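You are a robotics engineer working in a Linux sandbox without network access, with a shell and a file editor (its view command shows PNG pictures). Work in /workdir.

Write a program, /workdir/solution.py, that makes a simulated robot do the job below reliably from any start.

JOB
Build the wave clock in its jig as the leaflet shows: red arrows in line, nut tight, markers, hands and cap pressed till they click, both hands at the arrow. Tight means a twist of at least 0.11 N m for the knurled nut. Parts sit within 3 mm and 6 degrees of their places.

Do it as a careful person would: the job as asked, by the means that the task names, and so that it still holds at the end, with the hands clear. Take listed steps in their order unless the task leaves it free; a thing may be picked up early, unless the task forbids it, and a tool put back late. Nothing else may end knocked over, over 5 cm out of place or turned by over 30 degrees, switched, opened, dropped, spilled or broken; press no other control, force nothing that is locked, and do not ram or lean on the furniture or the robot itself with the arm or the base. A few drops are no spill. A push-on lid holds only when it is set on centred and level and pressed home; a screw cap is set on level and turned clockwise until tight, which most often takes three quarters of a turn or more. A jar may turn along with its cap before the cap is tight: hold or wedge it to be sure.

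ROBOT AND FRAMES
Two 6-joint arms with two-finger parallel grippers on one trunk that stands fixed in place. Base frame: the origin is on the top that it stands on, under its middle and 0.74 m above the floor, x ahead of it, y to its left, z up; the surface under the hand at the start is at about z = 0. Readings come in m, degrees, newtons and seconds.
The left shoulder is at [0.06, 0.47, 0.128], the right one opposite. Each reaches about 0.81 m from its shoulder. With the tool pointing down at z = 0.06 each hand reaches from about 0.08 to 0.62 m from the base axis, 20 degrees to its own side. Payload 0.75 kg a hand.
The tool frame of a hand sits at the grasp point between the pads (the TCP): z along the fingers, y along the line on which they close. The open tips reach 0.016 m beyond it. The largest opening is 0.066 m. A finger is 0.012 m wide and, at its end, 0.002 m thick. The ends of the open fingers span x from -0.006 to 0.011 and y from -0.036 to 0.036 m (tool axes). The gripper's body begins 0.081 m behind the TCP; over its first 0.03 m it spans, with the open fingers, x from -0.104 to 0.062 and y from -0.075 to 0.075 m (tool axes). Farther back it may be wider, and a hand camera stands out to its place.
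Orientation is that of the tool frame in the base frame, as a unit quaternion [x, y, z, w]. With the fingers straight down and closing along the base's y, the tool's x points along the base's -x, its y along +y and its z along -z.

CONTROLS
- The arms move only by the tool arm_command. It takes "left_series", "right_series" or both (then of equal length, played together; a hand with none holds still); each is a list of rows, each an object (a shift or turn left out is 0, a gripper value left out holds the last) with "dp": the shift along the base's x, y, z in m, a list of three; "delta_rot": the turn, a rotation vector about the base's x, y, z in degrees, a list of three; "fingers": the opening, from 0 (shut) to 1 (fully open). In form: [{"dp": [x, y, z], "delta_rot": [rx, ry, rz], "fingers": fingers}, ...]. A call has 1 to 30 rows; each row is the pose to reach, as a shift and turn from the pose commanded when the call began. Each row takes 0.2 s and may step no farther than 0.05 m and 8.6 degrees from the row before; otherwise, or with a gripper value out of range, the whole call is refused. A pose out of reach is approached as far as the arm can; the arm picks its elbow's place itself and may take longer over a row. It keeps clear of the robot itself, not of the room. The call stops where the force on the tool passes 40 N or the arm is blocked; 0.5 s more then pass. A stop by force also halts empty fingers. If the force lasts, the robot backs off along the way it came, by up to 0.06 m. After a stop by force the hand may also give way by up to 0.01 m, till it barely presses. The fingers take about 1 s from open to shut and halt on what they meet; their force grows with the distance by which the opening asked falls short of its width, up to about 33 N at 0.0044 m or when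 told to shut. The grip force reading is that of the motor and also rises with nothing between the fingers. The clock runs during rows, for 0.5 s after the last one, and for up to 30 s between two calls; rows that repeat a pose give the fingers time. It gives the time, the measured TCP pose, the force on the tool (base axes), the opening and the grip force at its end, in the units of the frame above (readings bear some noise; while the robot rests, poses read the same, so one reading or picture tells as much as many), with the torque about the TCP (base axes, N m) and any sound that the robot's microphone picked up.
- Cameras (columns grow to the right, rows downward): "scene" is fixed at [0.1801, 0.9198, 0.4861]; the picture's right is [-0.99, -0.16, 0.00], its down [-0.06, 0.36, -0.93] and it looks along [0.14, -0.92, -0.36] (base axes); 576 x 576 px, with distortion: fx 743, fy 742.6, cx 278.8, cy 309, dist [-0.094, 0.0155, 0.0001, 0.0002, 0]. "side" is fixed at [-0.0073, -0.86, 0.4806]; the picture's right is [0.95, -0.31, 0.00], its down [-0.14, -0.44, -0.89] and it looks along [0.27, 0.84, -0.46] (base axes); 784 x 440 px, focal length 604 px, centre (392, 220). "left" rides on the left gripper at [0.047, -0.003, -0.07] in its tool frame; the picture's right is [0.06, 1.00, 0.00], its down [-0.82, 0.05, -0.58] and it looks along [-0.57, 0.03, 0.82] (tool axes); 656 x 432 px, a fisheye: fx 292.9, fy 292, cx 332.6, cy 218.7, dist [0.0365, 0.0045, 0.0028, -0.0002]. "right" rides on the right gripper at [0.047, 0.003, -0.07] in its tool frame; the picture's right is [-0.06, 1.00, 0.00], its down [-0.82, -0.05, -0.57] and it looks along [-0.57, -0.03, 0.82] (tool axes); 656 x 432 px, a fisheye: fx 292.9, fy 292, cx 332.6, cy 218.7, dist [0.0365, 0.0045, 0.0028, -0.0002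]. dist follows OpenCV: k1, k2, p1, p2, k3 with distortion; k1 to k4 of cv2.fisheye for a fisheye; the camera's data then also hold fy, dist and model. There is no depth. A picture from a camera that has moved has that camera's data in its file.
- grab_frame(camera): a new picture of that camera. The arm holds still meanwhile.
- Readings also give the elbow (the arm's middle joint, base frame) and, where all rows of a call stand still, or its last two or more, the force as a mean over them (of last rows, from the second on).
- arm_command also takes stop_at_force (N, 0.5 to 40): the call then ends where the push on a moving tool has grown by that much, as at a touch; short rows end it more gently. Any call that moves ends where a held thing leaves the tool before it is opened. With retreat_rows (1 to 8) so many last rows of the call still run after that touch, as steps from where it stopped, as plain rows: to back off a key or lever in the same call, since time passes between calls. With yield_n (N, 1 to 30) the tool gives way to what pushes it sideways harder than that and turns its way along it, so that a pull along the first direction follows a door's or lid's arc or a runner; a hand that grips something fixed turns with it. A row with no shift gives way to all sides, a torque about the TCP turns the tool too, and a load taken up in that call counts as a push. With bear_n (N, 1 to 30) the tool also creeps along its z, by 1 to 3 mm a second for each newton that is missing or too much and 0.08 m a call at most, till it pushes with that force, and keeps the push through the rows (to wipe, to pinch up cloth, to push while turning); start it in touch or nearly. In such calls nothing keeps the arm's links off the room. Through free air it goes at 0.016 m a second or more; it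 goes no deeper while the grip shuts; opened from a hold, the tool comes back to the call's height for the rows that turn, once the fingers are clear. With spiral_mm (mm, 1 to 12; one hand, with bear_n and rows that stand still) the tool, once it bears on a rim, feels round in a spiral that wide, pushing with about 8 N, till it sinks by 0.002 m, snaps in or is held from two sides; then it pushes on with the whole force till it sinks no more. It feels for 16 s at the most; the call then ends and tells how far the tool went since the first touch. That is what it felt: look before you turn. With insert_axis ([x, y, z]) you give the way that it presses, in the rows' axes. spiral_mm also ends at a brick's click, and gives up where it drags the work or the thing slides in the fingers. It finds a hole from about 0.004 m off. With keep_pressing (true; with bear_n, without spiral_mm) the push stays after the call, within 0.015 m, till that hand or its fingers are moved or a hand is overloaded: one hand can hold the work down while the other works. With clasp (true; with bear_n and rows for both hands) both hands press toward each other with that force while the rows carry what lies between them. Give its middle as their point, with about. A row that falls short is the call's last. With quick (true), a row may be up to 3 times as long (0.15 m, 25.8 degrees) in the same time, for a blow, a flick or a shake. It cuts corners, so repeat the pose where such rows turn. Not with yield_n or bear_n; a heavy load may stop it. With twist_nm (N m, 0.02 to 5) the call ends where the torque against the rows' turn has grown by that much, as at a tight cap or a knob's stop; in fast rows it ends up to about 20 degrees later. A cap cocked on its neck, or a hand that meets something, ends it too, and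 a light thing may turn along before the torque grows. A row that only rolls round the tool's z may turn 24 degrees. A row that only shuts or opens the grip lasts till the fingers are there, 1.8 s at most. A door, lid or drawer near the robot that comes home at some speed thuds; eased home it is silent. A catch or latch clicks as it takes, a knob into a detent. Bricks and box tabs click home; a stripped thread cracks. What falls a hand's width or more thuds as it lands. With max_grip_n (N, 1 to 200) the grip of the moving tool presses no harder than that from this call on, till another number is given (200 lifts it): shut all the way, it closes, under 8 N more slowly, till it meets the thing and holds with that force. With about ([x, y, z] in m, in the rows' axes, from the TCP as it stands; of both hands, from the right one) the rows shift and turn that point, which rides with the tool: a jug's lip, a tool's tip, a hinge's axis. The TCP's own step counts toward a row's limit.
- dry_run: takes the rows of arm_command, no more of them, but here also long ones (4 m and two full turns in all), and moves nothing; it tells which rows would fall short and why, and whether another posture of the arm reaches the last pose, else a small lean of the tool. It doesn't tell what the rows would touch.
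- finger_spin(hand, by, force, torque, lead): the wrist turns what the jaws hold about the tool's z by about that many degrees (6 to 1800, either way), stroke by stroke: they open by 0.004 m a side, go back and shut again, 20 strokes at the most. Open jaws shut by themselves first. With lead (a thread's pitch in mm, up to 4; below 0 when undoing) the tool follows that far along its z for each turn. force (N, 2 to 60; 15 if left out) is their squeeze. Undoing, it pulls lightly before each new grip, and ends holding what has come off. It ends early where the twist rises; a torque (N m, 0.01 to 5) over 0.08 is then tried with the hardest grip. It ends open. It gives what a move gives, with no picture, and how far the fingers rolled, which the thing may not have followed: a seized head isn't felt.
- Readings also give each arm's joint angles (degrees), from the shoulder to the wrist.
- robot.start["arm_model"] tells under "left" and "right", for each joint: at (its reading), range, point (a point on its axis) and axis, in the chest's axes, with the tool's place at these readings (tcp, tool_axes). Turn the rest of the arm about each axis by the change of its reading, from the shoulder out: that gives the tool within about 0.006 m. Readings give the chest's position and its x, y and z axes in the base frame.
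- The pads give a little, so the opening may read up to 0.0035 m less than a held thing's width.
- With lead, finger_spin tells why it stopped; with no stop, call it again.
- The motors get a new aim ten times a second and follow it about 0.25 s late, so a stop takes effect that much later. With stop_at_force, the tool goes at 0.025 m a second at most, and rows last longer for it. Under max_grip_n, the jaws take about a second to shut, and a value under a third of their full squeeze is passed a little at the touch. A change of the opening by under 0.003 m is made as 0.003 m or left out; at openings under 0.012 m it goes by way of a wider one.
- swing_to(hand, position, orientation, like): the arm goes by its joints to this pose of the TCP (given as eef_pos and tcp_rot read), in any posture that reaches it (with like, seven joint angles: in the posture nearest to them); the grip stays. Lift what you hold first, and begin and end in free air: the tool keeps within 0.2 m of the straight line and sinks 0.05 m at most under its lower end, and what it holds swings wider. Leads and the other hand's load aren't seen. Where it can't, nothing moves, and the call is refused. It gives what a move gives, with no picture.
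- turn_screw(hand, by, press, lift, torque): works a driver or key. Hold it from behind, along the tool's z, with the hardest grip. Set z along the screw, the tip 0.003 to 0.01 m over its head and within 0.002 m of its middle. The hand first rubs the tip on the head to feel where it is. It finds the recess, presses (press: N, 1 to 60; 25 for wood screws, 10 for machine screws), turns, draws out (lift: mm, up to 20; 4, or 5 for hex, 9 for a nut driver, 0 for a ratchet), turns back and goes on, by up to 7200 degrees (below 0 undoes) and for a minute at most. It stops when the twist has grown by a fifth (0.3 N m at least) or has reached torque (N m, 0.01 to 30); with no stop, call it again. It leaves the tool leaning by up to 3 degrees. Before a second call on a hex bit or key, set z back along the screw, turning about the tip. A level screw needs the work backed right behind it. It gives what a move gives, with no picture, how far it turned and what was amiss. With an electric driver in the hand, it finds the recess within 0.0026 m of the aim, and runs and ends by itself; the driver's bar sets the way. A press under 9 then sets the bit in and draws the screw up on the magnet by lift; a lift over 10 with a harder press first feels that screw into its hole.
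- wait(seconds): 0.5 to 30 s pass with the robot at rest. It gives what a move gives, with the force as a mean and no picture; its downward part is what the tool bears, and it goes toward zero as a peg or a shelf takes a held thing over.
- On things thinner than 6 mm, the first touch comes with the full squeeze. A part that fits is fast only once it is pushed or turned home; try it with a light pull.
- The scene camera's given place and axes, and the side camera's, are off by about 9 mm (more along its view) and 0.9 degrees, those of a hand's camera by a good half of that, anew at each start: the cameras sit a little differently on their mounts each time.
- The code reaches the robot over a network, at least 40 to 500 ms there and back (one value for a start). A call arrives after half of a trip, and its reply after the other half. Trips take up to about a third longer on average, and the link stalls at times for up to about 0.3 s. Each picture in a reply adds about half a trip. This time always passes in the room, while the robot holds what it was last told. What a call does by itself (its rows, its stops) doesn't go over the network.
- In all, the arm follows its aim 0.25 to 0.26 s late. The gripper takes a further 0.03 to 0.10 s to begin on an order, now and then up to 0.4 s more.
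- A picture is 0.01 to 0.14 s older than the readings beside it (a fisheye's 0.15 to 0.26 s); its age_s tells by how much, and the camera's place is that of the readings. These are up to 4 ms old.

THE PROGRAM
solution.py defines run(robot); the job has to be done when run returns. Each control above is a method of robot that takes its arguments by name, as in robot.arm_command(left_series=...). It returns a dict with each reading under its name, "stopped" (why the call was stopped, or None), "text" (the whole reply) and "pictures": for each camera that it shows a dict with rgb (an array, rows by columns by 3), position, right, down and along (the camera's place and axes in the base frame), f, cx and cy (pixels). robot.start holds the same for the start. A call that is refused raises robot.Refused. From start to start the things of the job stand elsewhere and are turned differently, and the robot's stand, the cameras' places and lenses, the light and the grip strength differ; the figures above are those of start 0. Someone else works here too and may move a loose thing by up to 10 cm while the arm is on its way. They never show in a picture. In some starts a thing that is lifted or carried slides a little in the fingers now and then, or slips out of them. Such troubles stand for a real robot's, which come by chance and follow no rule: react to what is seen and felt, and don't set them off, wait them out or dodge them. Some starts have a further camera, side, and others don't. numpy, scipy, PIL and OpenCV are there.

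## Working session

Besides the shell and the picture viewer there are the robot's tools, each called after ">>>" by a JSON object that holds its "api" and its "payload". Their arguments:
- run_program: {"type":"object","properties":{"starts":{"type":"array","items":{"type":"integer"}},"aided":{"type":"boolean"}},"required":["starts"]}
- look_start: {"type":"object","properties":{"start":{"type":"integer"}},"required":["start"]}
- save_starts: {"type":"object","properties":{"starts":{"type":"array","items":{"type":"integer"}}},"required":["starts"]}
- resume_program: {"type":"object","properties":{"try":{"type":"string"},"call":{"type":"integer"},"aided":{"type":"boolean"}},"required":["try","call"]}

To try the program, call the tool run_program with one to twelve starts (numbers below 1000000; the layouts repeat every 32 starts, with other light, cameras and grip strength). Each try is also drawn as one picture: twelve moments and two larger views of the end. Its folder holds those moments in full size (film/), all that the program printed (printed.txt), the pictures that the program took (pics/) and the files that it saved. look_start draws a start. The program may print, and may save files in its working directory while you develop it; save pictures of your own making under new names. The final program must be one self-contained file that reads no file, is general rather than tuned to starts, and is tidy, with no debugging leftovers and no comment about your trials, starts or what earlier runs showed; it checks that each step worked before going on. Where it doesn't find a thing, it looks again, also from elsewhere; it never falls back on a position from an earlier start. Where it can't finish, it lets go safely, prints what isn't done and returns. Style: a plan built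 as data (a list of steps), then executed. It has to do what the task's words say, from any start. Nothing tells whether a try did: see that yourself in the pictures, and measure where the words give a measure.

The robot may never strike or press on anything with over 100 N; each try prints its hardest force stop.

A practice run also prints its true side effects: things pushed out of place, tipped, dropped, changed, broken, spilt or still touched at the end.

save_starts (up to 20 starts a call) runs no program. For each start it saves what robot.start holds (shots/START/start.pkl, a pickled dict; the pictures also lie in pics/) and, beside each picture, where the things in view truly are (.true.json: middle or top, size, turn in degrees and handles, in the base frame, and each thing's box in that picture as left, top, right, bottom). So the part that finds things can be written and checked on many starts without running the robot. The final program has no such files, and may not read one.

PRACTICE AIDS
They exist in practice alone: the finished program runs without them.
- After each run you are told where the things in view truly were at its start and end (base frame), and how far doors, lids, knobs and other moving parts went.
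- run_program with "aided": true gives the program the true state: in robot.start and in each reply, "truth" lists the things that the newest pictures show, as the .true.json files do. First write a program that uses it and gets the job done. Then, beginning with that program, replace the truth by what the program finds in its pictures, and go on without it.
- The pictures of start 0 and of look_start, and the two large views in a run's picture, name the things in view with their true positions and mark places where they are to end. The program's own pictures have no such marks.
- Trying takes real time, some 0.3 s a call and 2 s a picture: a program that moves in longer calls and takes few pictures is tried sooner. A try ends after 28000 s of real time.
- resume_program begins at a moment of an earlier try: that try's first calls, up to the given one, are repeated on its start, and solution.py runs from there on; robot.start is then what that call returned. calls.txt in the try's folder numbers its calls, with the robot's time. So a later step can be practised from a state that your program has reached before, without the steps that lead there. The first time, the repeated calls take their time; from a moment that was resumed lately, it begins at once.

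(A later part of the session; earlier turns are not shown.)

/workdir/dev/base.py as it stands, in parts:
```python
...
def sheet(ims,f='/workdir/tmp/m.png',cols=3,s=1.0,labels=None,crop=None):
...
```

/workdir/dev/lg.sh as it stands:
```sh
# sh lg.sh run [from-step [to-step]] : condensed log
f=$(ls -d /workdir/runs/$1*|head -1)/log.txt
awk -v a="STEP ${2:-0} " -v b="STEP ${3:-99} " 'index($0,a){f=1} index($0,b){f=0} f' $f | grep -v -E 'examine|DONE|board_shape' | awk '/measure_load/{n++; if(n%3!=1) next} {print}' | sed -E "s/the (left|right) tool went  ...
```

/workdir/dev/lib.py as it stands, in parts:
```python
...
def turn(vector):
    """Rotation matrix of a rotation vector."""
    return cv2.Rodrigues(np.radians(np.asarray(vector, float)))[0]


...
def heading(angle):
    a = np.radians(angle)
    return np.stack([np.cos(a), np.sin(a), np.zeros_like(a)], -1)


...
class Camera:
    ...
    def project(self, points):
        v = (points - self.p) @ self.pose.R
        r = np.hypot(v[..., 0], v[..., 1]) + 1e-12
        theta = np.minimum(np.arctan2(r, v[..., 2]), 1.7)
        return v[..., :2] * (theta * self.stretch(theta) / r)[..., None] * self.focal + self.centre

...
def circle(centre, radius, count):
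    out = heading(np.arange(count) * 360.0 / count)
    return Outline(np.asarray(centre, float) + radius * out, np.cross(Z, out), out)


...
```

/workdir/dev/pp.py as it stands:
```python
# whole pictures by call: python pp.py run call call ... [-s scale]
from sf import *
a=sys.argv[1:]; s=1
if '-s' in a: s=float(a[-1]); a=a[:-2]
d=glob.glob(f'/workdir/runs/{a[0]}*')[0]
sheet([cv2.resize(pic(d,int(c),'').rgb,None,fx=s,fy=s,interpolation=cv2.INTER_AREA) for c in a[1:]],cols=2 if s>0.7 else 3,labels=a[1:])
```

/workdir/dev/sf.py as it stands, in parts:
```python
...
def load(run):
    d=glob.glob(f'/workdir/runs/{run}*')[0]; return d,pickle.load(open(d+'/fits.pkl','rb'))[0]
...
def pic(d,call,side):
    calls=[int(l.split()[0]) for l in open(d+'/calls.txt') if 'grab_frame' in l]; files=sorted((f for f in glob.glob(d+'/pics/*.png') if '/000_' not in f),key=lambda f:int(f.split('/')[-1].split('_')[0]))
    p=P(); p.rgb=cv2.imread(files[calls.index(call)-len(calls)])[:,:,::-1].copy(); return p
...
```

```bash
cd /workdir; cp solution.py tmp/sol_drive.py; cat > solution.py <<'E'
def run(robot):
    r=robot.grab_frame(camera='left'); print({k:v for k,v in r.items() if k!='pictures'})
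E
W=165 sh dev/lg.sh 033_start19 13 21 | grep -v refit | grep -B16 -A14 "PRINT"; W=165 sh dev/lg.sh 033_start6 19 | grep -v refit | head -20; python3 dev/pp.py 033_start6 492 494
```

```text
#447 take w 0.0162
#449 fit measure_load large d [0.4 -0.1 1.9] [ 0. 0.2 -0. ] sup 1.00/42 -> [0.4 -0.1 1.9]
#452 let_go [114.8 -74.6 7.8] yaw90.0 tilt0.1 miss [-0.2 0.4 1.5]
#459 plan_move large [115.1 -75.5 5.9] yaw-0.0 tilt0.1 left lean 5/5 depth 3.5 to dial [294.9 198.5 55.0] yaw-45.1 tilt0.0 q [84. 42. 65. 2. 67. 8.] [ 48. 5. 115. 3.
#462 fit take large d [1.7 -0.6 0.0] [ 0. -0. -0.] sup 0.37/28 -> [116.8 -76.1 5.9] yaw-0.0 tilt0.1
#469 take w 0.0165
#471 fit measure_load large d [-0.2 0.4 -3.2] [-0. -0.3 -0. ] sup 0.41/21 -> [-0.2 0.4 -3.2]
#475 down [0.0 -0.2 4.2] [0. 0. 0.] F [ 0.7 -0.7 -0.5] w 0.0165
#476 push4 [-0.1 -0.0 3.5] [-0.1 0.1 -0.2] F [ 0.8 -0.8 0.9] w 0.0165
#477 push12 [-0.9 0.8 1.7] [ 0. 0.1 -0.2] F [ 1.9 -1. 17.5] w 0.0165
#478 push20 [-0.9 0.8 1.5] [ 0.1 0. -0.3] F [ 0.8 -1.4 21.6] w 0.0165
#479 push26 [-1.1 0.9 0.3] [ 0. -0.1 -0.3] F [ 2.2 -1.8 23.8] w 0.0165
#480 push31 [-1.6 1.6 -2.4] [ 0.3 0.2 -0.4] F [ 4.5 -6.7 22.7] w 0.0165
#481 push3 [-1.7 1.7 -2.2] [ 0.1 0.1 -0. ] F [ 3.2 -3.4 5.4] w 0.0165
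#481 let_go [293.8 201.3 52.8] yaw-45.4 tilt0.2 miss [-1.7 1.7 -2.2]
#488 see large d [-3.5 2.6 5.1] [292.0 202.1 60.1] yaw-45.4 tilt0.4 sup 0.96/117 dial [295.0 103.3 55.0] yaw-0.4 tilt0.0 jig yaw 0.1
#488 PRINT Setback: the large has not gone in.
#488 RECOVER
#492 plan_move large [292.1 202.1 60.2] yaw-45.4 tilt0.4 left lean 0/0 depth 3.5 to dial [295.6 199.5 55.0] yaw-45.4 tilt0.0 q [ 48. 6. 112. 3. 61. 2.] [ 48. 8. 111.
#494 fit take large d [-0.3 -0.2 0.0] [ 0. 0. -0.] sup 0.99/76 -> [291.8 201.9 60.2] yaw-45.4 tilt0.4
#498 take w 0.0165
#500 fit measure_load large d [-0.4 -0.1 1.5] [ 0. -0.3 -0. ] sup 1.00/50 -> [-0.4 -0.1 1.5]
#505 down [0.2 -0.6 6.6] [-0.1 -0.1 -0.1] F [ 0.6 -2.3 8.1] w 0.0165
#506 push4 [0.2 -0.6 6.5] [-0.2 -0.2 -0.2] F [-0.2 -0.6 13. ] w 0.0165
#507 NOTE left it sank and bears again or is held from two sides ['went: [-0.0012 0.0012 -0.0053]' 'heard: snap' at [298.4 196.4 72.0] w 0.0165
#507 spiral [-0.8 0.6 1.1] [-0.6 -0.6 -0.2] F [-1. 0. 3.] w 0.0165
#507 let_go [295.0 199.7 56.0] yaw-45.6 tilt0.8 miss [-0.8 0.6 1.1]
#510 STEP 20 at 9 clicked
#451 STEP 19 at 9 in its hole
#455 plan_move large [170.4 -303.6 5.8] yaw0.0 tilt0.1 dial NONE
#455 plan_move large [170.4 -303.6 5.8] yaw0.0 tilt0.1 right lean 0/0 depth 6.0 to table [115.0 -75.0 6.3] yaw75.0 tilt0.0 q [ 55. -13. 148. 2. 46. 7.] [ 81. 19. 106
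#457 fit take large d [-0.8 0.1 0.0] [-0. 0. -0.] sup 0.86/73 -> [169.6 -303.5 5.8] yaw0.0 tilt0.1
#460 take w 0.0164
#462 fit measure_load large d [0.1 -0.0 0.4] [ 0. 0.1 -0. ] sup 1.00/50 -> [0.1 -0.0 0.4]
#464 let_go [115.4 -74.7 6.6] yaw75.1 tilt0.1 miss [0.4 0.3 0.3]
#471 plan_move large [115.2 -74.7 5.9] yaw0.0 tilt0.1 left lean 5/5 depth 3.5 to dial [354.2 145.7 55.0] yaw-44.8 tilt0.0 q [84. 42. 66. 1. 69. -4.] [48. 18. 97. 0. 
#474 fit take large d [0.0 0.0 0.0] [0. 0. 0.] sup 0.00/0 -> [115.2 -74.7 5.9] yaw0.0 tilt0.1
#474 PRINT Setback: the large is no longer where it was seen.
#474 RECOVER
#494 plan_move large [72.2 -14.2 6.1] yaw-49.7 tilt44.0 dial NONE
#494 plan_move large [72.2 -14.2 6.1] yaw-49.7 tilt44.0 table NONE
#494 plan_move large [72.2 -14.2 6.1] yaw-49.7 tilt44.0 table NONE
#494 plan_move large [72.2 -14.2 6.1] yaw-49.7 tilt44.0 table NONE
#494 plan_move large [72.2 -14.2 6.1] yaw-49.7 tilt44.0 table NONE
#494 plan_move large [72.2 -14.2 6.1] yaw-49.7 tilt44.0 table NONE
#494 plan_move large [72.2 -14.2 6.1] yaw-49.7 tilt44.0 table NONE
#494 PRINT Setback: the large lies where no hand can take it.
#494 RECOVER
```

>>> {"api": "run_program", "payload": {"starts": [0]}}

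```text
start 0: the program ran to its end; ended at 0 s after 1 calls; force stops 0; side effects: none; picture: runs/034_start0/film.png
truly, at the start (base frame, m): clock movement middle [0.198, -0.398, 0.027], turned 38.0 degrees; poured clock dial middle [0.264, 0.278, 0.043], turned -101.0 degrees; rubber washer middle [0.438, -0.107, 0.018], turned -97.0 degrees; brass washer middle [0.431, -0.167, 0.017], turned -97.0 degrees; knurled nut middle [0.424, -0.226, 0.019], turned -97.0 degrees; large hour marker middle [0.123, -0.128, 0.008], turned -44.0 degrees; large hour marker middle [0.114, -0.076, 0.008], turned -20.0 degrees; large hour marker middle [0.252, -0.21, 0.014], turned -90.0 degrees; large hour marker middle [0.252, -0.25, 0.014], turned -90.0 degrees; small hour marker middle [0.275, 0.03, 0.014], turned -112.0 degrees; small hour marker middle [0.245, -0.054, 0.008], turned 134.0 degrees; small hour marker middle [0.292, -0.21, 0.014], turned -90.0 degrees; small hour marker middle [0.292, -0.25, 0.014], turned -90.0 degrees; small hour marker middle [0.339, 0.0, 0.014], turned 25.0 degrees; small hour marker middle [0.332, -0.17, 0.014], turned -90.0 degrees; small hour marker middle [0.332, -0.21, 0.014], turned -90.0 degrees
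truly, at the end (base frame, m): clock movement middle [0.198, -0.398, 0.027], turned 38.0 degrees; poured clock dial middle [0.264, 0.278, 0.043], turned -101.0 degrees; rubber washer middle [0.438, -0.107, 0.018], turned -97.0 degrees; brass washer middle [0.431, -0.167, 0.017], turned -97.0 degrees; knurled nut middle [0.424, -0.226, 0.019], turned -97.0 degrees; large hour marker middle [0.123, -0.128, 0.008], turned -44.0 degrees; large hour marker middle [0.114, -0.076, 0.008], turned -20.0 degrees; large hour marker middle [0.252, -0.21, 0.014], turned -90.0 degrees; large hour marker middle [0.252, -0.25, 0.014], turned -90.0 degrees; small hour marker middle [0.275, 0.03, 0.014], turned -112.0 degrees; small hour marker middle [0.245, -0.054, 0.008], turned 134.0 degrees; small hour marker middle [0.292, -0.21, 0.014], turned -90.0 degrees; small hour marker middle [0.292, -0.25, 0.014], turned -90.0 degrees; small hour marker middle [0.339, 0.0, 0.014], turned 25.0 degrees; small hour marker middle [0.332, -0.17, 0.014], turned -90.0 degrees; small hour marker middle [0.332, -0.21, 0.014], turned -90.0 degrees
{'stopped': None, 'text': 'taken', 'taken': ''}
```

View /workdir/tmp/m.png

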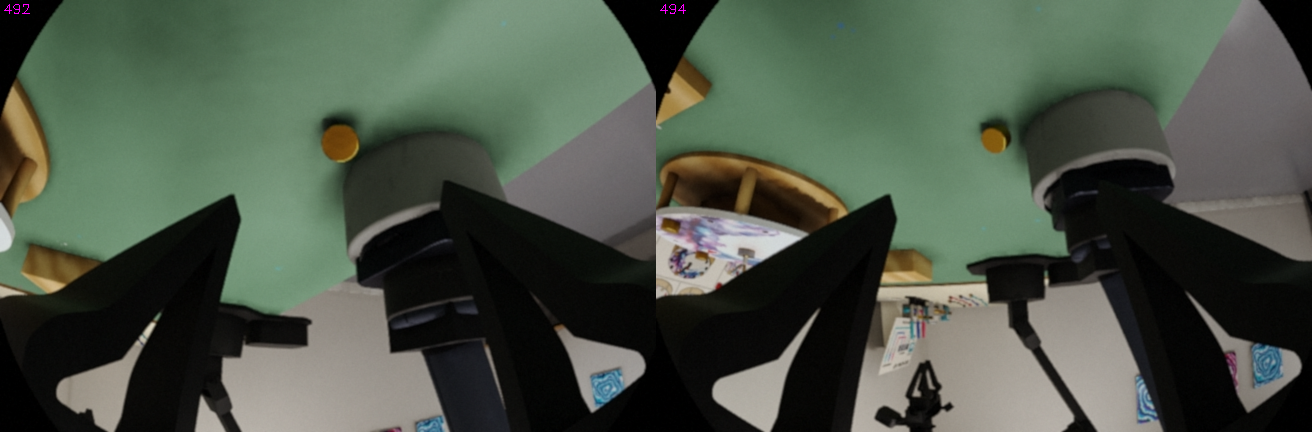

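```bash
cd /workdir; cp tmp/sol_drive.py solution.py; cat > /tmp/z.py <<'E'
import sys; sys.path.insert(0,'/workdir/dev')
from sf import *
d,F=load('033_start6'); ims=[]
S=[f for f in F if f[0]==494 and f[1]=='examine']; n,w,what,f,V=S[0]
o=np.array([0.0035,0.001,0])
for c,side,cam,width in V:
    im=pic(d,c,side).rgb; im=((im/255.)**.6*255).astype(np.uint8)
    for r,z,col in ((.045,0,(255,0,255)),(.055,0,(255,255,0)),(.045,.04,(0,255,255))):
        for u in cam.project(o+r*heading(np.arange(0,360,6.))+Z*z): cv2.circle(im,tuple(u.round().astype(int).tolist()),1,col,-1)
    for z in np.arange(0.06,0.3,0.04):
        for u in cam.project(o+(0.0375*np.array([[1,1,0],[1,-1,0],[-1,-1,0],[-1,1,0]])/1.414+Z*z)@turn(-Y*8).T): cv2.circle(im,tuple(u.round().astype(int).tolist()),2,(255,0,0),-1)
    ims.append(im)
sheet(ims,cols=2,labels=['']*4); os=__import__('os'); os.system('cp tmp/m.png tmp/m1.png')
E
python3 /tmp/z.py; python3 dev/sf.py 033_start19:459:examine 033_start19:462:take 033_start19:471:measure 033_start19:500:measure
```

```text
(no output)
```

View /workdir/tmp/m1.png

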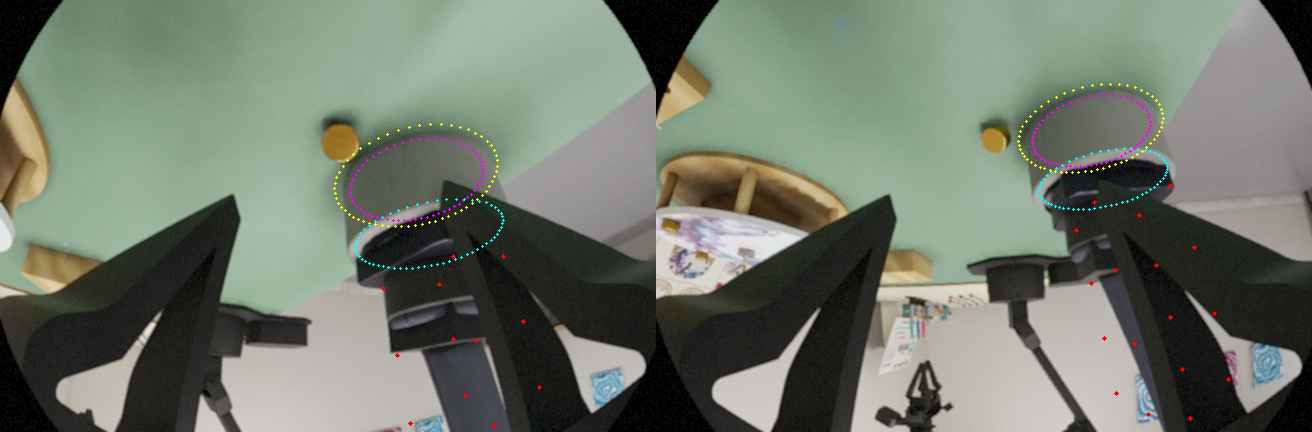

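View /workdir/tmp/m.png

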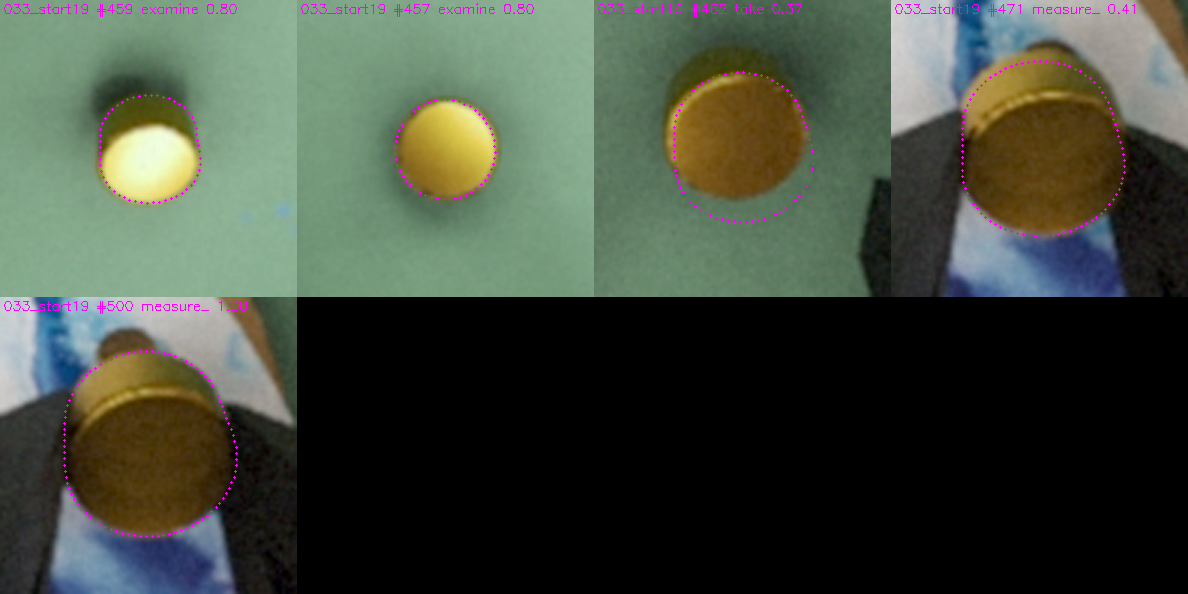

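```bash
cd /workdir; cat src/i_stock.py; grep -h -A3 "  down" runs/033_start{28,19,6}/log.txt | grep -E "push4|spiral|push12|NOTE" | awk '/push4/{printf "\n%s", $0; next} {printf " | %s", substr($0,1,60)}' | sed -E 's/\[[-0-9. ]+\] F \[[^]]*\] w [0-9.]+//; s/ +/ /g' | cut -c1-130; python3 dev/pp.py 033_start28 868 870
```

```text
# ---------------------------------------------------------------- finding the parts

CELL = 0.002
PLAUSIBLE, SURE = 0.5, 0.66
BENCH_AREA = ((-0.05, 0.7), (-0.6, 0.56))
TRAY_SLOTS = {RUBBER: (-0.09, -0.025, 0), BRASS: (-0.03, -0.025, 0), NUT: (0.03, -0.025, 0), MINUTE: (-0.1, 0.025, 0), HOUR: (0.025, 0.025, 0)}
# Places that the survey looks at, and by which arm; those of the second round only if something is still missing.
SURVEY = [[('right', 0.1, -0.03), ('right', 0.06, -0.2), ('right', 0.2, -0.36), ('right', 0.38, -0.38), ('right', 0.56, -0.3), ('right', 0.4, -0.08), ('left', 0.14, 0.08)],
          [('left', 0.3, 0.05), ('left', 0.44, 0.2), ('left', 0.3, 0.36), ('left', 0.08, 0.2), ('right', 0.25, -0.15), ('right', 0.44, -0.2), ('right', 0.4, -0.5)]]


def likeness(kind, pose, views):
    """How much more of a part's colour the views show inside its outline than around it."""
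    scores = []
    for picture, camera in views:
        hulls = [cv2.convexHull(camera.project(pose(solid)).astype(np.float32))[:, 0] for solid in kind.solids[:1 if kind is MOVEMENT else None]]
        corner = np.vstack(hulls).min(0).round() - 10
        width, height = np.minimum(np.vstack(hulls).max(0) - corner + 10, 700).astype(int)
        inside = np.zeros((height, width), np.uint8)
        for hull in hulls:
            cv2.fillConvexPoly(inside, ((hull - corner) * 16).round().astype(np.int32), 1, cv2.LINE_8, 4)
        away = cv2.distanceTransform(1 - inside, cv2.DIST_L2, 3)
        pixels = np.dstack(np.meshgrid(np.arange(width), np.arange(height))) + corner
        tone, clear = sample(picture.layer(kind.tone), pixels), sample(picture.layer('clear'), pixels) > 0.99
        inner, ring = clear & (inside > 0), clear & (away > 1.2) & (away < 5)
        if inner.sum() > 20 and ring.sum() > 20:
            scores.append(tone[inner].mean() - tone[ring].mean())
    return float(np.mean(scores)) if scores else 0.0


def footprint(kind, yaw):
    """A filter that answers to a part's shape, seen from above, in a map of its colour."""
    solids = kind.solids[:2 if kind in (HOUR, MINUTE) else 1]
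    reach = int(max(norm(solid[:, :2]).max() for solid in solids) / CELL) + 6
    inside = np.zeros((2 * reach + 1,) * 2, np.uint8)
    for solid in solids:
        cv2.fillConvexPoly(inside, cv2.convexHull(((level([0, 0, 0], yaw)(solid)[:, 1::-1] / CELL + reach) * 16).astype(np.int32)), 1, cv2.LINE_8, 4)
    away = cv2.distanceTransform(1 - inside, cv2.DIST_L2, 3)
    ring = (away > 1.5) & (away < 4)
    return (inside / inside.sum() - ring / ring.sum()).astype(np.float32)


def attitudes_at_rest(kind, yaw):
    """The ways in which a part can lie."""
    if kind is MOVEMENT:
        return [turn(Z * (yaw + k)) for k in (0, 90, 180, 270)]
    if kind in POINTED:
        return [turn(Z * yaw), turn(Z * yaw) @ turn(X * 180) @ turn(Y * -np.degrees(0.0065 / kind.solids[1][:, 0].max()))]
    tilts = {LARGE: (44, 90), SMALL: (53, 90), CAP: (90,), NUT: (90,)}.get(kind, ())
    return [np.eye(3)] + [turn(X * 180)] * bool(kind.peg) + [turn(Z * k) @ turn(Y * tilt) for tilt in tilts for k in range(0, 360 if kind.peg else 180, 45)]


def overlap(a, b):
    return min(solid.distance(second.middle[None])[0] - second.kind.width / 4 for first, second in ((a, b), (b, a)) for solid in first.solids()) < 0


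class Stock(Bench):
    """The bench with its loose parts."""

    def loose(self, kind=None):
        return [part for part in self.parts if not part.fitted and kind in (None, part.kind)]

    def missing(self, kind):
        return KIT[kind] - sum(part.kind is kind for part in self.parts) - sum(bool(arm.load) and arm.load.part.kind is kind for arm in self.arms.values())

    def floor(self, points):
        """The height of the surface, parts aside, under each point."""
        flat = np.reshape(points, (-1, 3)) * [1, 1, 0] + Z * 0.003
        return np.max([(top.distance(flat) < 0) * 2 * top.half[2] for top in self.surfaces()], axis=0).reshape(np.shape(points)[:-1])

    def on_board(self, name, point):
        return bool(Solid(self.places[name], *BOARDS[name]).distance(point[None] * [1, 1, 0] + Z * 0.003)[0] < 0)

    def best_views(self, pictures, point, count=3):
        """The nearest views of a point that differ in direction."""
        chosen = []
        for picture, camera in sorted(map(self.view, pictures), key=lambda view: norm(view[1].p - point)):
            around = camera.project(point + 0.008 * heading(np.arange(0, 360, 90.0)))
            sight = unit(camera.p - point)
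            if sample(picture.layer('clear'), around).min() > 0.99 and sight[2] > 0.45 and all(angle_between(sight, c.p - point) > 10 for _, c in chosen):
                chosen.append((picture, camera))
        return chosen[:count]

    def examine(self, kind, place, yaw, pictures, known=None):
        """How well, from 0 to 1, a part of this kind explains the pictures of a place, and in what pose; no pose if they do not show the place."""
        def tried(start, favour):
            fit = fit_part(kind, start, (4, 4, 0.15, 0.3, 0.3, 15 if kind in POINTED or 10 < start.tilt < 170 else 0.01), views, 0.005)
            return (fit.support + likeness(kind, fit.pose, views)) / 2 + favour + 0.03 * (start.tilt < 10), fit.pose

        place = np.array([*place[:2], self.floor(place)])
        views = self.best_views(pictures, place + Z * 0.008)
        if not views:
            return 0.0, None
        holes = list(self.places['rack'](RACK_HOLES)) + [self.places['dial'](dial_hole(hour)) for hour in HOURS if 'dial' in self.places]
        likely = [Pose(hole) for hole in holes if kind.peg and norm((hole - place)[:2]) < 0.006]
        likely += [level([*place[:2], BAR_TOP], yaw)] * (not kind.peg and self.on_board('tray', place))
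        results = [tried(start, 0.1 * bool(kind.peg)) for start in likely] + ([tried(known, 0)] if known else [])
        if max((score for score, _ in results), default=0) < 0.8:
            starts = [kind.resting(place, R) for R in attitudes_at_rest(kind, yaw)]
            results += [tried(start, 0) for start in starts[:2] + sorted(starts[2:], key=lambda start: -likeness(kind, start, views))[:5]]
        return max(results, key=lambda result: result[0])

    def tone_maps(self, pictures, cells):
        """For each colour, the share of the pictures that show it just above each cell."""
        cells = cells + Z * (self.floor(cells) + 0.006)[..., None]
        count = np.zeros(cells.shape[:2], np.float32)
        totals = {tone: count.copy() for tone in {'bench'} | {kind.tone for kind in KIT}}
        for picture, camera in map(self.view, pictures):
            pixels, sight = camera.project(cells), camera.p - cells
            weight = sample(picture.layer('clear'), pixels) * (sight[..., 2] > 0.55 * norm(sight)) * (norm(sight) < 0.45)
            count += weight
            for tone, total in totals.items():
                total += weight * sample(picture.layer(tone), pixels)
        return {tone: total / np.maximum(count, 1) for tone, total in totals.items()}

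    def open_ground(self, cells, bench):
        """Which cells are on the table, but neither under the robot, the leaflet or a known part, nor on a red arrow."""
        flat, table = cells.reshape(-1, 3), np.zeros(bench.shape, np.uint8)
        ground = np.argwhere((bench > 0.5) | (self.floor(cells) > 0))[:, ::-1].astype(np.int32)
        if len(ground):
            cv2.fillConvexPoly(table, cv2.convexHull(ground), 1)
        arrows = [pillar(self.places[name](X * radius) * [1, 1, 0], 0.01, 1) for name, radius in (('jig', 0.13), ('dial', 0.07)) if name in self.places]
        free = np.min([solid.distance(flat) for solid in TRUNK + PEDESTALS + arrows], axis=0) > 0.012
        if 'leaflet' in self.places:
            x, y, _ = self.places['leaflet'].inverse()(flat).T
            free &= (x < -0.005) | (np.abs(y) > LEAFLET_LENGTH / 2 + 0.02)
        for solid in (solid for part in self.parts for solid in part.solids()):
            near = norm(flat[:, :2] - solid.foot.p[:2]) < 2 * norm(solid.half) + 0.01
            free[near] &= solid.distance(flat[near] + Z * solid.foot(Z * solid.half)[2]) > 0.003
        return free.reshape(bench.shape) & ndimage.binary_erosion(table, iterations=8)

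    def candidates(self, kind, cells, tones, allowed):
        """Places, each with a yaw, at which a part of this kind may be: its slot in the tray, then where its colour and shape show best."""
        if kind in TRAY_SLOTS:
            slot = self.places['tray'] @ level(TRAY_SLOTS[kind])
            if np.any(allowed & (norm(cells - slot.p) < CELL)):
                yield slot.p, slot.yaw
        yaws = range(0, 90, 10) if kind is MOVEMENT else range(0, 360, 6) if kind in POINTED else [0]
        answers = np.array([cv2.filter2D(tones, -1, footprint(kind, yaw), borderType=cv2.BORDER_REPLICATE) for yaw in yaws])
        peaks = answers.max(0) * allowed
        while peaks.max() > 0.22:
            at = np.unravel_index(peaks.argmax(), peaks.shape)
            peaks *= norm(cells - cells[at]) > 0.9 * kind.width
            yield cells[at], yaws[answers[:, at[0], at[1]].argmax()]

    def enter(self, part):
        if self.missing(part.kind) and not any(overlap(part, other) for other in self.parts):
            self.parts.append(part)

    def take_stock(self, pictures, centre=(0.3, 0.0), radius=0.7):
        """Brings the list of loose parts within a radius of a centre up to date with the pictures."""
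        for part in self.loose():
            if norm(part.middle[:2] - centre[:2]) < radius:
                score, pose = self.examine(part.kind, part.middle, part.pose.yaw, pictures, part.pose)
                part.pose = pose or part.pose
                if pose and score < PLAUSIBLE:
                    self.parts.remove(part)
        xs, ys = (np.arange(max(c - radius - 0.03, low), min(c + radius + 0.03, high), CELL) for c, (low, high) in zip(centre, BENCH_AREA))
        cells = np.stack(np.meshgrid(xs, ys, [0], indexing='ij'), -1)[:, :, 0]
        maps, doubtful = self.tone_maps(pictures, cells), []
        for kind in filter(self.missing, KIT):
            allowed = self.open_ground(cells, maps['bench']) & (norm(cells[..., :2] - centre[:2]) < radius)
            for place, yaw in itertools.islice(self.candidates(kind, cells, maps[kind.tone], allowed), self.missing(kind) + 7):
                score, pose = self.examine(kind, place, yaw, pictures)
                if score > SURE:
                    self.enter(Part(kind, pose))
                elif score > PLAUSIBLE:
                    doubtful.append((score, Part(kind, pose)))
                if not self.missing(kind):
                    break
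        for _, part in sorted(doubtful, key=lambda pair: -pair[0]):
            self.enter(part)
        for picture in pictures:
            picture.forget()

    def survey(self, kinds, pictures=()):
        """Looks over the bench until all parts of these kinds are known."""
        for places in SURVEY:
            pictures = [*pictures, *(picture for side, x, y in places for picture in self.looks(self.arms[side], np.array([x, y, 0]), 0.28, 2, WIDE_VIEWS))]
            self.take_stock(pictures)
            if not any(map(self.missing, kinds)):
                return

#420 push4 [-0.2, 0.9, 3.1] | #421 NOTE left None ['heard: snap'] at [353.0, 48.5, 72.2] | #421 push12 [-0.1, 1.3, 1.0] [0. 0. 0.]
#442 push4 [-0.1, -0.5, 3.7] | #443 push12 [0.1, -0.1, 3.4] [ 0.2 -0.2 -0.1] F [ 1.4 0 | #444 NOTE right None ['heard: snap'] at [
#522 push4 [0.7, -0.6, 5.9] | #523 NOTE left stopped in row 5 (left hand): it sank and b | #523 spiral [0.9, -1.1, 1.9] [-0.4 0.1 
#549 push4 [0.5, 1.5, 7.6] | #550 NOTE right stopped in row 5 (right hand): it sank and | #550 spiral [-2.1, -1.5, 2.1] [ 1.6 -0.5
#585 push4 [0.3, 0.9, 5.3] | #586 NOTE right stopped in row 5 (right hand): it sank and | #586 spiral [0.4, 2.0, 2.1] [ 0.9 -0.7 0
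#610 push4 [0.3, 0.3, 6.8] | #611 NOTE right stopped in row 5 (right hand): it sank and | #611 spiral [-0.1, 0.6, 2.4] [ 0.5 -0.4 
#639 push4 [-0.2, -0.3, 3.7] | #640 push12 [0.2, 0.0, 3.5] [ 0.3 -0.1 0.2] F [-0.5 -1. | #641 NOTE right None ['heard: snap'] at [
#667 push4 [-0.1, 0.7, 6.5] | #668 NOTE right stopped in row 5 (right hand): it sank and | #668 spiral [-0.3, 0.8, 2.1] [ 0.6 -0.2
#710 push4 [-0.3, -0.1, 3.9] | #711 NOTE right None ['heard: snap'] at [171.2, 96.8, 73.9 | #711 push12 [-0.3, -0.0, 1.4] [ 0.2 -0
#737 push4 [0.3, 1.0, 6.4] | #738 NOTE right stopped in row 5 (right hand): it sank and | #738 spiral [0.9, 2.6, 1.4] [ 0. -0.2 -0
#767 push4 [0.0, 0.0, 5.8] | #768 NOTE right stopped in row 5 (right hand): it sank and | #768 spiral [-0.7, -0.3, 1.4] [ 0.7 -0.2
#788 push4 [0.4, 0.8, 7.7] | #789 NOTE right stopped in row 5 (right hand): it sank and | #789 spiral [-0.8, -2.4, 2.1] [ 1.4 -0.7
#824 push4 [0.8, -0.8, 4.0] | #825 push12 [0.9, -1.0, 4.1] [ 0.2 -0.1 -0.1] F [ 0.3 2
#860 push4 [-1.1, -2.6, 12.2] | #861 NOTE left stopped in row 5 (left hand): it sank and b | #861 spiral [-10.3, 3.8, -4.2] [0.6 0
#375 push4 [0.1, -0.2, 6.7] | #376 NOTE left stopped in row 5 (left hand): it sank and b | #376 spiral [-0.6, 1.4, 1.7] [-0.7 -1.1
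#402 push4 [0.6, -0.2, 5.1] | #403 NOTE right stopped in row 5 (right hand): it sank and | #403 spiral [1.1, 1.0, 3.6] [ 0.2 -0.4 
#431 push4 [-0.1, 0.1, 7.6] | #432 NOTE right stopped in row 5 (right hand): it sank and | #432 spiral [-0.2, -0.5, 2.9] [ 0.7 -0.
#476 push4 [-0.1, -0.0, 3.5] | #477 push12 [-0.9, 0.8, 1.7] [ 0. 0.1 -0.2] F [ 1.9 -1
#506 push4 [0.2, -0.6, 6.5] | #507 NOTE left stopped in row 5 (left hand): it sank and b | #507 spiral [-0.8, 0.6, 1.1] [-0.6 -0.6
#597 push4 [-0.1, 0.4, 4.0] | #598 NOTE right None ['heard: snap'] at [377.5, 54.7, 74.4 | #598 push12 [-0.1, 0.3, 2.5] [ 0.2 -0.1
#621 push4 [-0.8, -0.4, 4.2] | #622 NOTE right None ['heard: snap'] at [343.2, 21.4, 73.5 | #622 push12 [-0.9, -0.2, 3.0] [ 0.3 -0
#643 push4 [-1.0, 0.2, 4.2] | #644 NOTE right None ['heard: snap'] at [245.5, 20.8, 73.2 | #644 push12 [-0.9, 0.6, 2.2] [ 0.3 -0.1
#670 push4 [-0.3, 0.1, 3.1] | #671 NOTE right None ['heard: snap'] at [211.1, 56.3, 73.3 | #671 push12 [-0.2, 0.5, 2.1] [ 0.5 0. -
#696 push4 [0.5, 1.4, 7.5] | #697 NOTE right stopped in row 5 (right hand): it sank and | #697 spiral [-1.2, -3.0, 2.1] [ 1.5 -0.5
#725 push4 [0.1, -0.0, 3.9] | #726 push12 [0.3, 0.2, 0.4] [-0.1 -0.2 -0.3] F [ 1.9 -2. | #727 NOTE left None ['heard: snap'] at [2
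#775 push4 [0.1, 0.4, 5.1] | #776 NOTE left stopped in row 5 (left hand): it sank and b | #776 spiral [0.5, -0.0, 0.5] [-0.1 -0.1 
#851 push4 [0.1, -0.7, 4.4] | #852 push12 [-0.1, -0.0, 0.7] [ 0.2 -0.1 -0. ] F [ 2.4 - | #853 NOTE left None ['heard: snap'] at [3
#885 push4 [-0.7, 0.8, 5.9] | #886 NOTE right None ['heard: snap'] at [292.2, 98.4, 83.2 | #886 push12 [-1.0, 1.2, 0.4] [0.1 0. 0.
#378 push4 [1.2, -0.7, 6.2] | #379 NOTE left stopped in row 5 (left hand): it sank and b | #379 spiral [-0.7, 0.7, 0.8] [-1.2 -1.2
#418 push4 [0.2, 0.2, 6.4] | #419 NOTE right stopped in row 5 (right hand): it sank and | #419 spiral [-0.5, -1.3, 1.6] [ 0.7 -0.2
#446 push4 [0.1, -0.7, 3.0] | #447 NOTE right None ['heard: snap'] at [259.1, 50.1, 72.7 | #447 push12 [-0.2, -0.8, 0.6] [ 0.1 -0.
```

View /workdir/tmp/m.png

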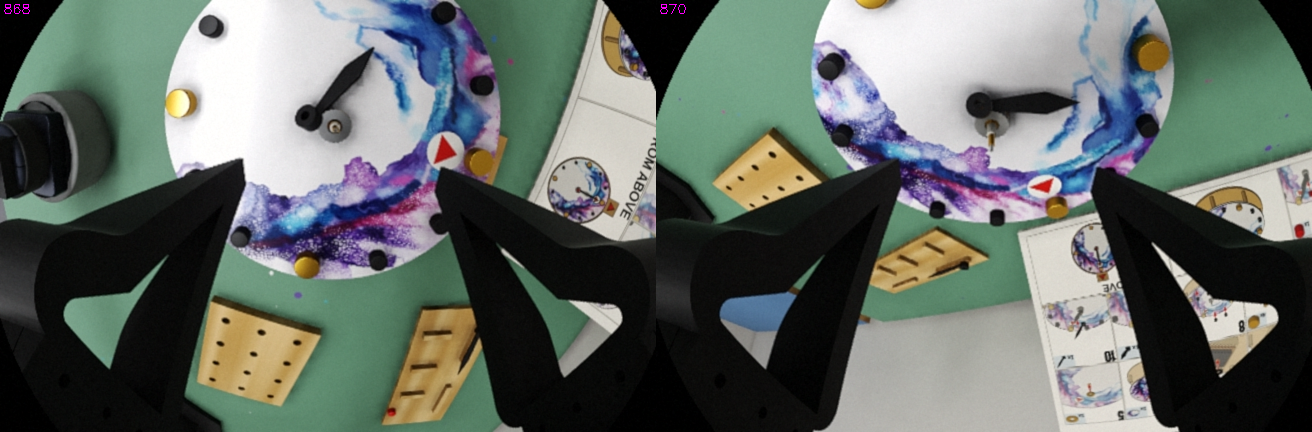

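```bash
cd /workdir; ls; wc -c src/*.py; cat solution.py; cat dev/tr.py; cat build.sh; cat dev/ed.py
```

```text
build.sh
dev
mont.py
pics
runs
shots
solution.py
src
start0
tmp
  4937 src/a_geometry.py
 10974 src/b_camera.py
  7368 src/c_calibration.py
  7908 src/d_landmarks.py
  9280 src/e_arm.py
  6909 src/f_parts.py
  3080 src/g_room.py
 12077 src/h_bench.py
 11284 src/i_stock.py
 17085 src/j_handling.py
 24534 src/k_job.py
115436 total
import sys; sys.path.insert(0,'/workdir/dev')
from tr import *
def hook(job):
    if os.getcwd().endswith('start6'):
        def ffs(s,kind,z):
            g=s.on_shaft(z)
            if kind is HOUR: g=g.turned(Z*8)
            return s.fetch(kind,s.clock_base,s.places[s.clock_base].inverse()@g)
        Job.fetch_for_shaft=ffs
    if os.getcwd().endswith('start4'):
        tn,de=Job.tighten_nut,Job.dial_error
        def t(s):
            Job.tighten_nut=tn; Job.dial_error=lambda s:de(s)-6
            try: s.align_dial()
            finally: Job.dial_error=de
            tn(s)
        Job.tighten_nut=t
def run(robot): drive(robot,hook=hook)
# practice harness: tracing, checkpoints
import sys,time,pickle,os,traceback,inspect as _i
import lib
from lib import *
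from hx import Rec,mm,note
import dv
np.set_printoptions(precision=3,suppress=True,linewidth=190)
LOG=None; FITS=[]; RB=None; JOB=None
def log(*a): print(f'#{RB.n if RB else 0}',*a,file=LOG,flush=True)
def ps(p): return f'{mm(p.p)} yaw{p.yaw:.1f} tilt{p.tilt:.1f}'
def caller():
    f=sys._getframe(2)
    while f.f_code.co_name.startswith('<') or f.f_code.co_name=='tried': f=f.f_back
    return f.f_code.co_name
def install():
    fp,fs,look,nt=lib.fit_part,lib.fit_shape,Arm.look,Arm.note
    def keep(who,what,start,f,views):
        FITS.append((RB.n,who,what,f,[(p.call,p.side,c,p.width) for p,c in views]))
        log('  fit',who,getattr(what,'name',None) or getattr(what,'func',what).__name__,'d',mm(f.pose.p-start.p),turn_of(f.pose.R@start.R.T).round(1),'sup %.2f/%d'%(f.support,f.count),'->',ps(f.pose) if who!='measure_load' else mm(f.pose.p))
    def fit_part(kind,start,sigma,views,reach=0.004):
        f=fp(kind,start,sigma,views,reach); who=caller()
        if who=='see': FITS.append((RB.n,who,kind,f,[(p.call,p.side,c,p.width) for p,c in views]))
        elif who!='examine': keep(who,kind,start,f,views)
        return f
    def fit_shape(shape,start,sigma,views,reach=0.004):
        f=fs(shape,start,sigma,views,reach); keep(caller(),shape,start,f,views); return f
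    lib.fit_part,lib.fit_shape=fit_part,fit_shape
    def look2(s): p=look(s); p.call=RB.n; return p
    Arm.look=look2
    def note2(s,reply,adrift=False):
        r=nt(s,reply,adrift); t=note(reply)
        if t or reply['stopped']: log('  NOTE',s.side,reply['stopped'],t,'at',mm(s.pose.p),'w',s.width)
        return r
    Arm.note=note2
    ex=Stock.examine
    def examine(s,k,pl,y,P,known=None):
        r=ex(s,k,pl,y,P,known)
        if r[1] and (r[0]>0.45 or known):
            FITS.append((RB.n,'examine',k,Fit(r[1],0,r[0],0),[(p.call,p.side,c,p.width) for p,c in s.best_views(P,k.middle(r[1]))]))
            if len(P)<3: log('  examine',k.name,'%.2f'%r[0],ps(r[1]),'d',known and mm(r[1].p-known.p))
        return r
    Stock.examine=examine
    def wrapm(cls,name,fmt):
        m=getattr(cls,name)
        def w(s,*a,**k):
            t=time.process_time(); r=m(s,*a,**k); log(' ',name,fmt(s,r,*a,**k),'cpu%.1f'%(time.process_time()-t)); return r
        setattr(cls,name,w)
    def fm(s,r,part,base,goals,final=True):
        if not r: return f'{part.kind.name} {ps(part.pose)} {base} NONE'
        arm,tool,l=r; g=s.places[base]@l.goal@l.held.inverse()
        return f'{part.kind.name} {ps(part.pose)} {arm.side} lean {180-tool.tilt:.0f}/{180-g.tilt:.0f} depth {1000*(TIP-l.held(Z*part.kind.height/2)[2]):.1f} to {base} {ps(s.places[base]@l.goal)} q {arm.joints(tool).round()} {arm.joints(g).round()}'
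    wrapm(Handler,'plan_move',fm)
    wrapm(Handler,'take',lambda s,r,arm,tool,l:f'w {arm.width}')
    wrapm(Handler,'press',lambda s,r,*a,**k:f'height {r*1000:.1f}')
    wrapm(Stock,'survey',lambda s,r,*a:str({k.name:s.missing(k) for k in KIT if s.missing(k)}))
    wrapm(Job,'plan_dial_grip',lambda s,r:f'{ps(r[0])} q {s.left.joints(r[0]).round()} {s.left.joints(s.dial_over_seat(r[1],.011)).round()}')
    def miss(tag,arm):
        if JOB and arm.load and arm.load.part.kind is not DIAL:
            t=JOB.aim(arm); log('   ',tag,mm(arm.pose.p-t.p),turn_of(arm.pose.R@t.R.T).round(1),'F',arm.force,'w',arm.width)
        else: log('   ',tag,'at',mm(arm.pose(PINCH)),'F',arm.force)
    pu,sd=Arm.push,Arm.send
    def push(s,goal,forces,at):
        if tuple(forces)==(2,4,4,4): miss('down',s)
        pu(s,goal,forces,at); miss('push%d'%forces[-1],s)
    def send(s,c,opening=None,**o):
        sd(s,c,opening,**o)
        if 'bear_n' in o: miss('spiral',s)
    Arm.push,Arm.send=push,send
    wrapm(Job,'see',lambda s,r,k,seat,*a:f'{k.name} d {mm(r.pose.p-seat.p)} {ps(r.pose)} sup {r.support:.2f}/{r.count} dial {ps(s.places["dial"])} jig yaw {s.places["jig"].yaw:.1f}')
    wrapm(Job,'nut_holds',lambda s,r,arm:f'{r} {arm.twist}')
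    Job.recover=(lambda m:lambda s:(log('RECOVER'),m(s)))(Job.recover)
    lib.print=lambda *a:(log('PRINT',*a),print(f'#{RB.n}',*a))
    lg=Handler.let_go
    def let_go(s,arm,*a):
        if arm.load: log('  let_go',ps(arm.pose@arm.load.held),'miss',mm(arm.pose.p-s.aim(arm).p))
        return lg(s,arm,*a)
    Handler.let_go=let_go
def save(job,name):
    pics=job.cal.pictures; job.cal.pictures=[] if name!=2 else pics
    for p in pics: p.forget()
    for a in job.arms.values(): a.robot=None; a.reply={k:v for k,v in a.reply.items() if k!='pictures'}
    pickle.dump((RB.n,job),open(f'ck_{name}.pkl','wb')); job.cal.pictures=pics
    for a in job.arms.values(): a.robot=RB
def begin(robot,ck=None):
    global LOG,RB,JOB
    LOG=open('log.txt','w'); install()
    if ck:
        n,job=pickle.load(open(ck,'rb')); RB=Rec(robot,n)
        for a in job.arms.values(): a.robot=RB; a.read(robot.start); a.clicks=job.clicks
    else: RB=Rec(robot); job=Job(RB)
    JOB=job; return job
def end(job): job.cal.pictures=[]; pickle.dump((FITS,job.cal),open('fits.pkl','wb'))
def drive(robot,ck=None,only=range(99),hook=None):
    job=begin(robot,ck)
    try:
        if hook: hook(job)
        for k,(name,action) in enumerate(job.plan()):
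            if k not in only: continue
            log('STEP',k,name); n=RB.n
            if not job.attempt(action): print('gave up at',k,name); break
            if RB.n>n: save(job,k); log('DONE',k,'clock',max(job.right.reply['clock'],job.left.reply['clock']))
        else: print('all done, call',RB.n)
        job.stand_down()
    except Exception: print(traceback.format_exc()[-900:])
    finally: end(job)
cat /workdir/src/[a-z]_*.py > /workdir/dev/lib.py
def sub(f,a,b,n=1):
    s=open(f'/workdir/src/{f}.py').read(); assert s.count(a)>=1,(f,a); assert n==0 or s.count(a)==n,(f,a,s.count(a)); open(f'/workdir/src/{f}.py','w').write(s.replace(a,b))
def redef(f,name,new,indent='    '):
    """replace a whole def (with its decorators)"""
    import re
    s=open(f'/workdir/src/{f}.py').read()
    m=list(re.finditer(rf'^(?:{indent}@\w+\n)?{indent}def {name}\(.*\n(?:(?:{indent}    .*)?\n)*',s,re.M)); assert len(m)==1,(name,len(m))
    m=m[0]; old=m.group(0); tail=old[len(old.rstrip('\n')):]
    open(f'/workdir/src/{f}.py','w').write(s[:m.start()]+(new.strip('\n')+tail if new else '')+s[m.end():])
```

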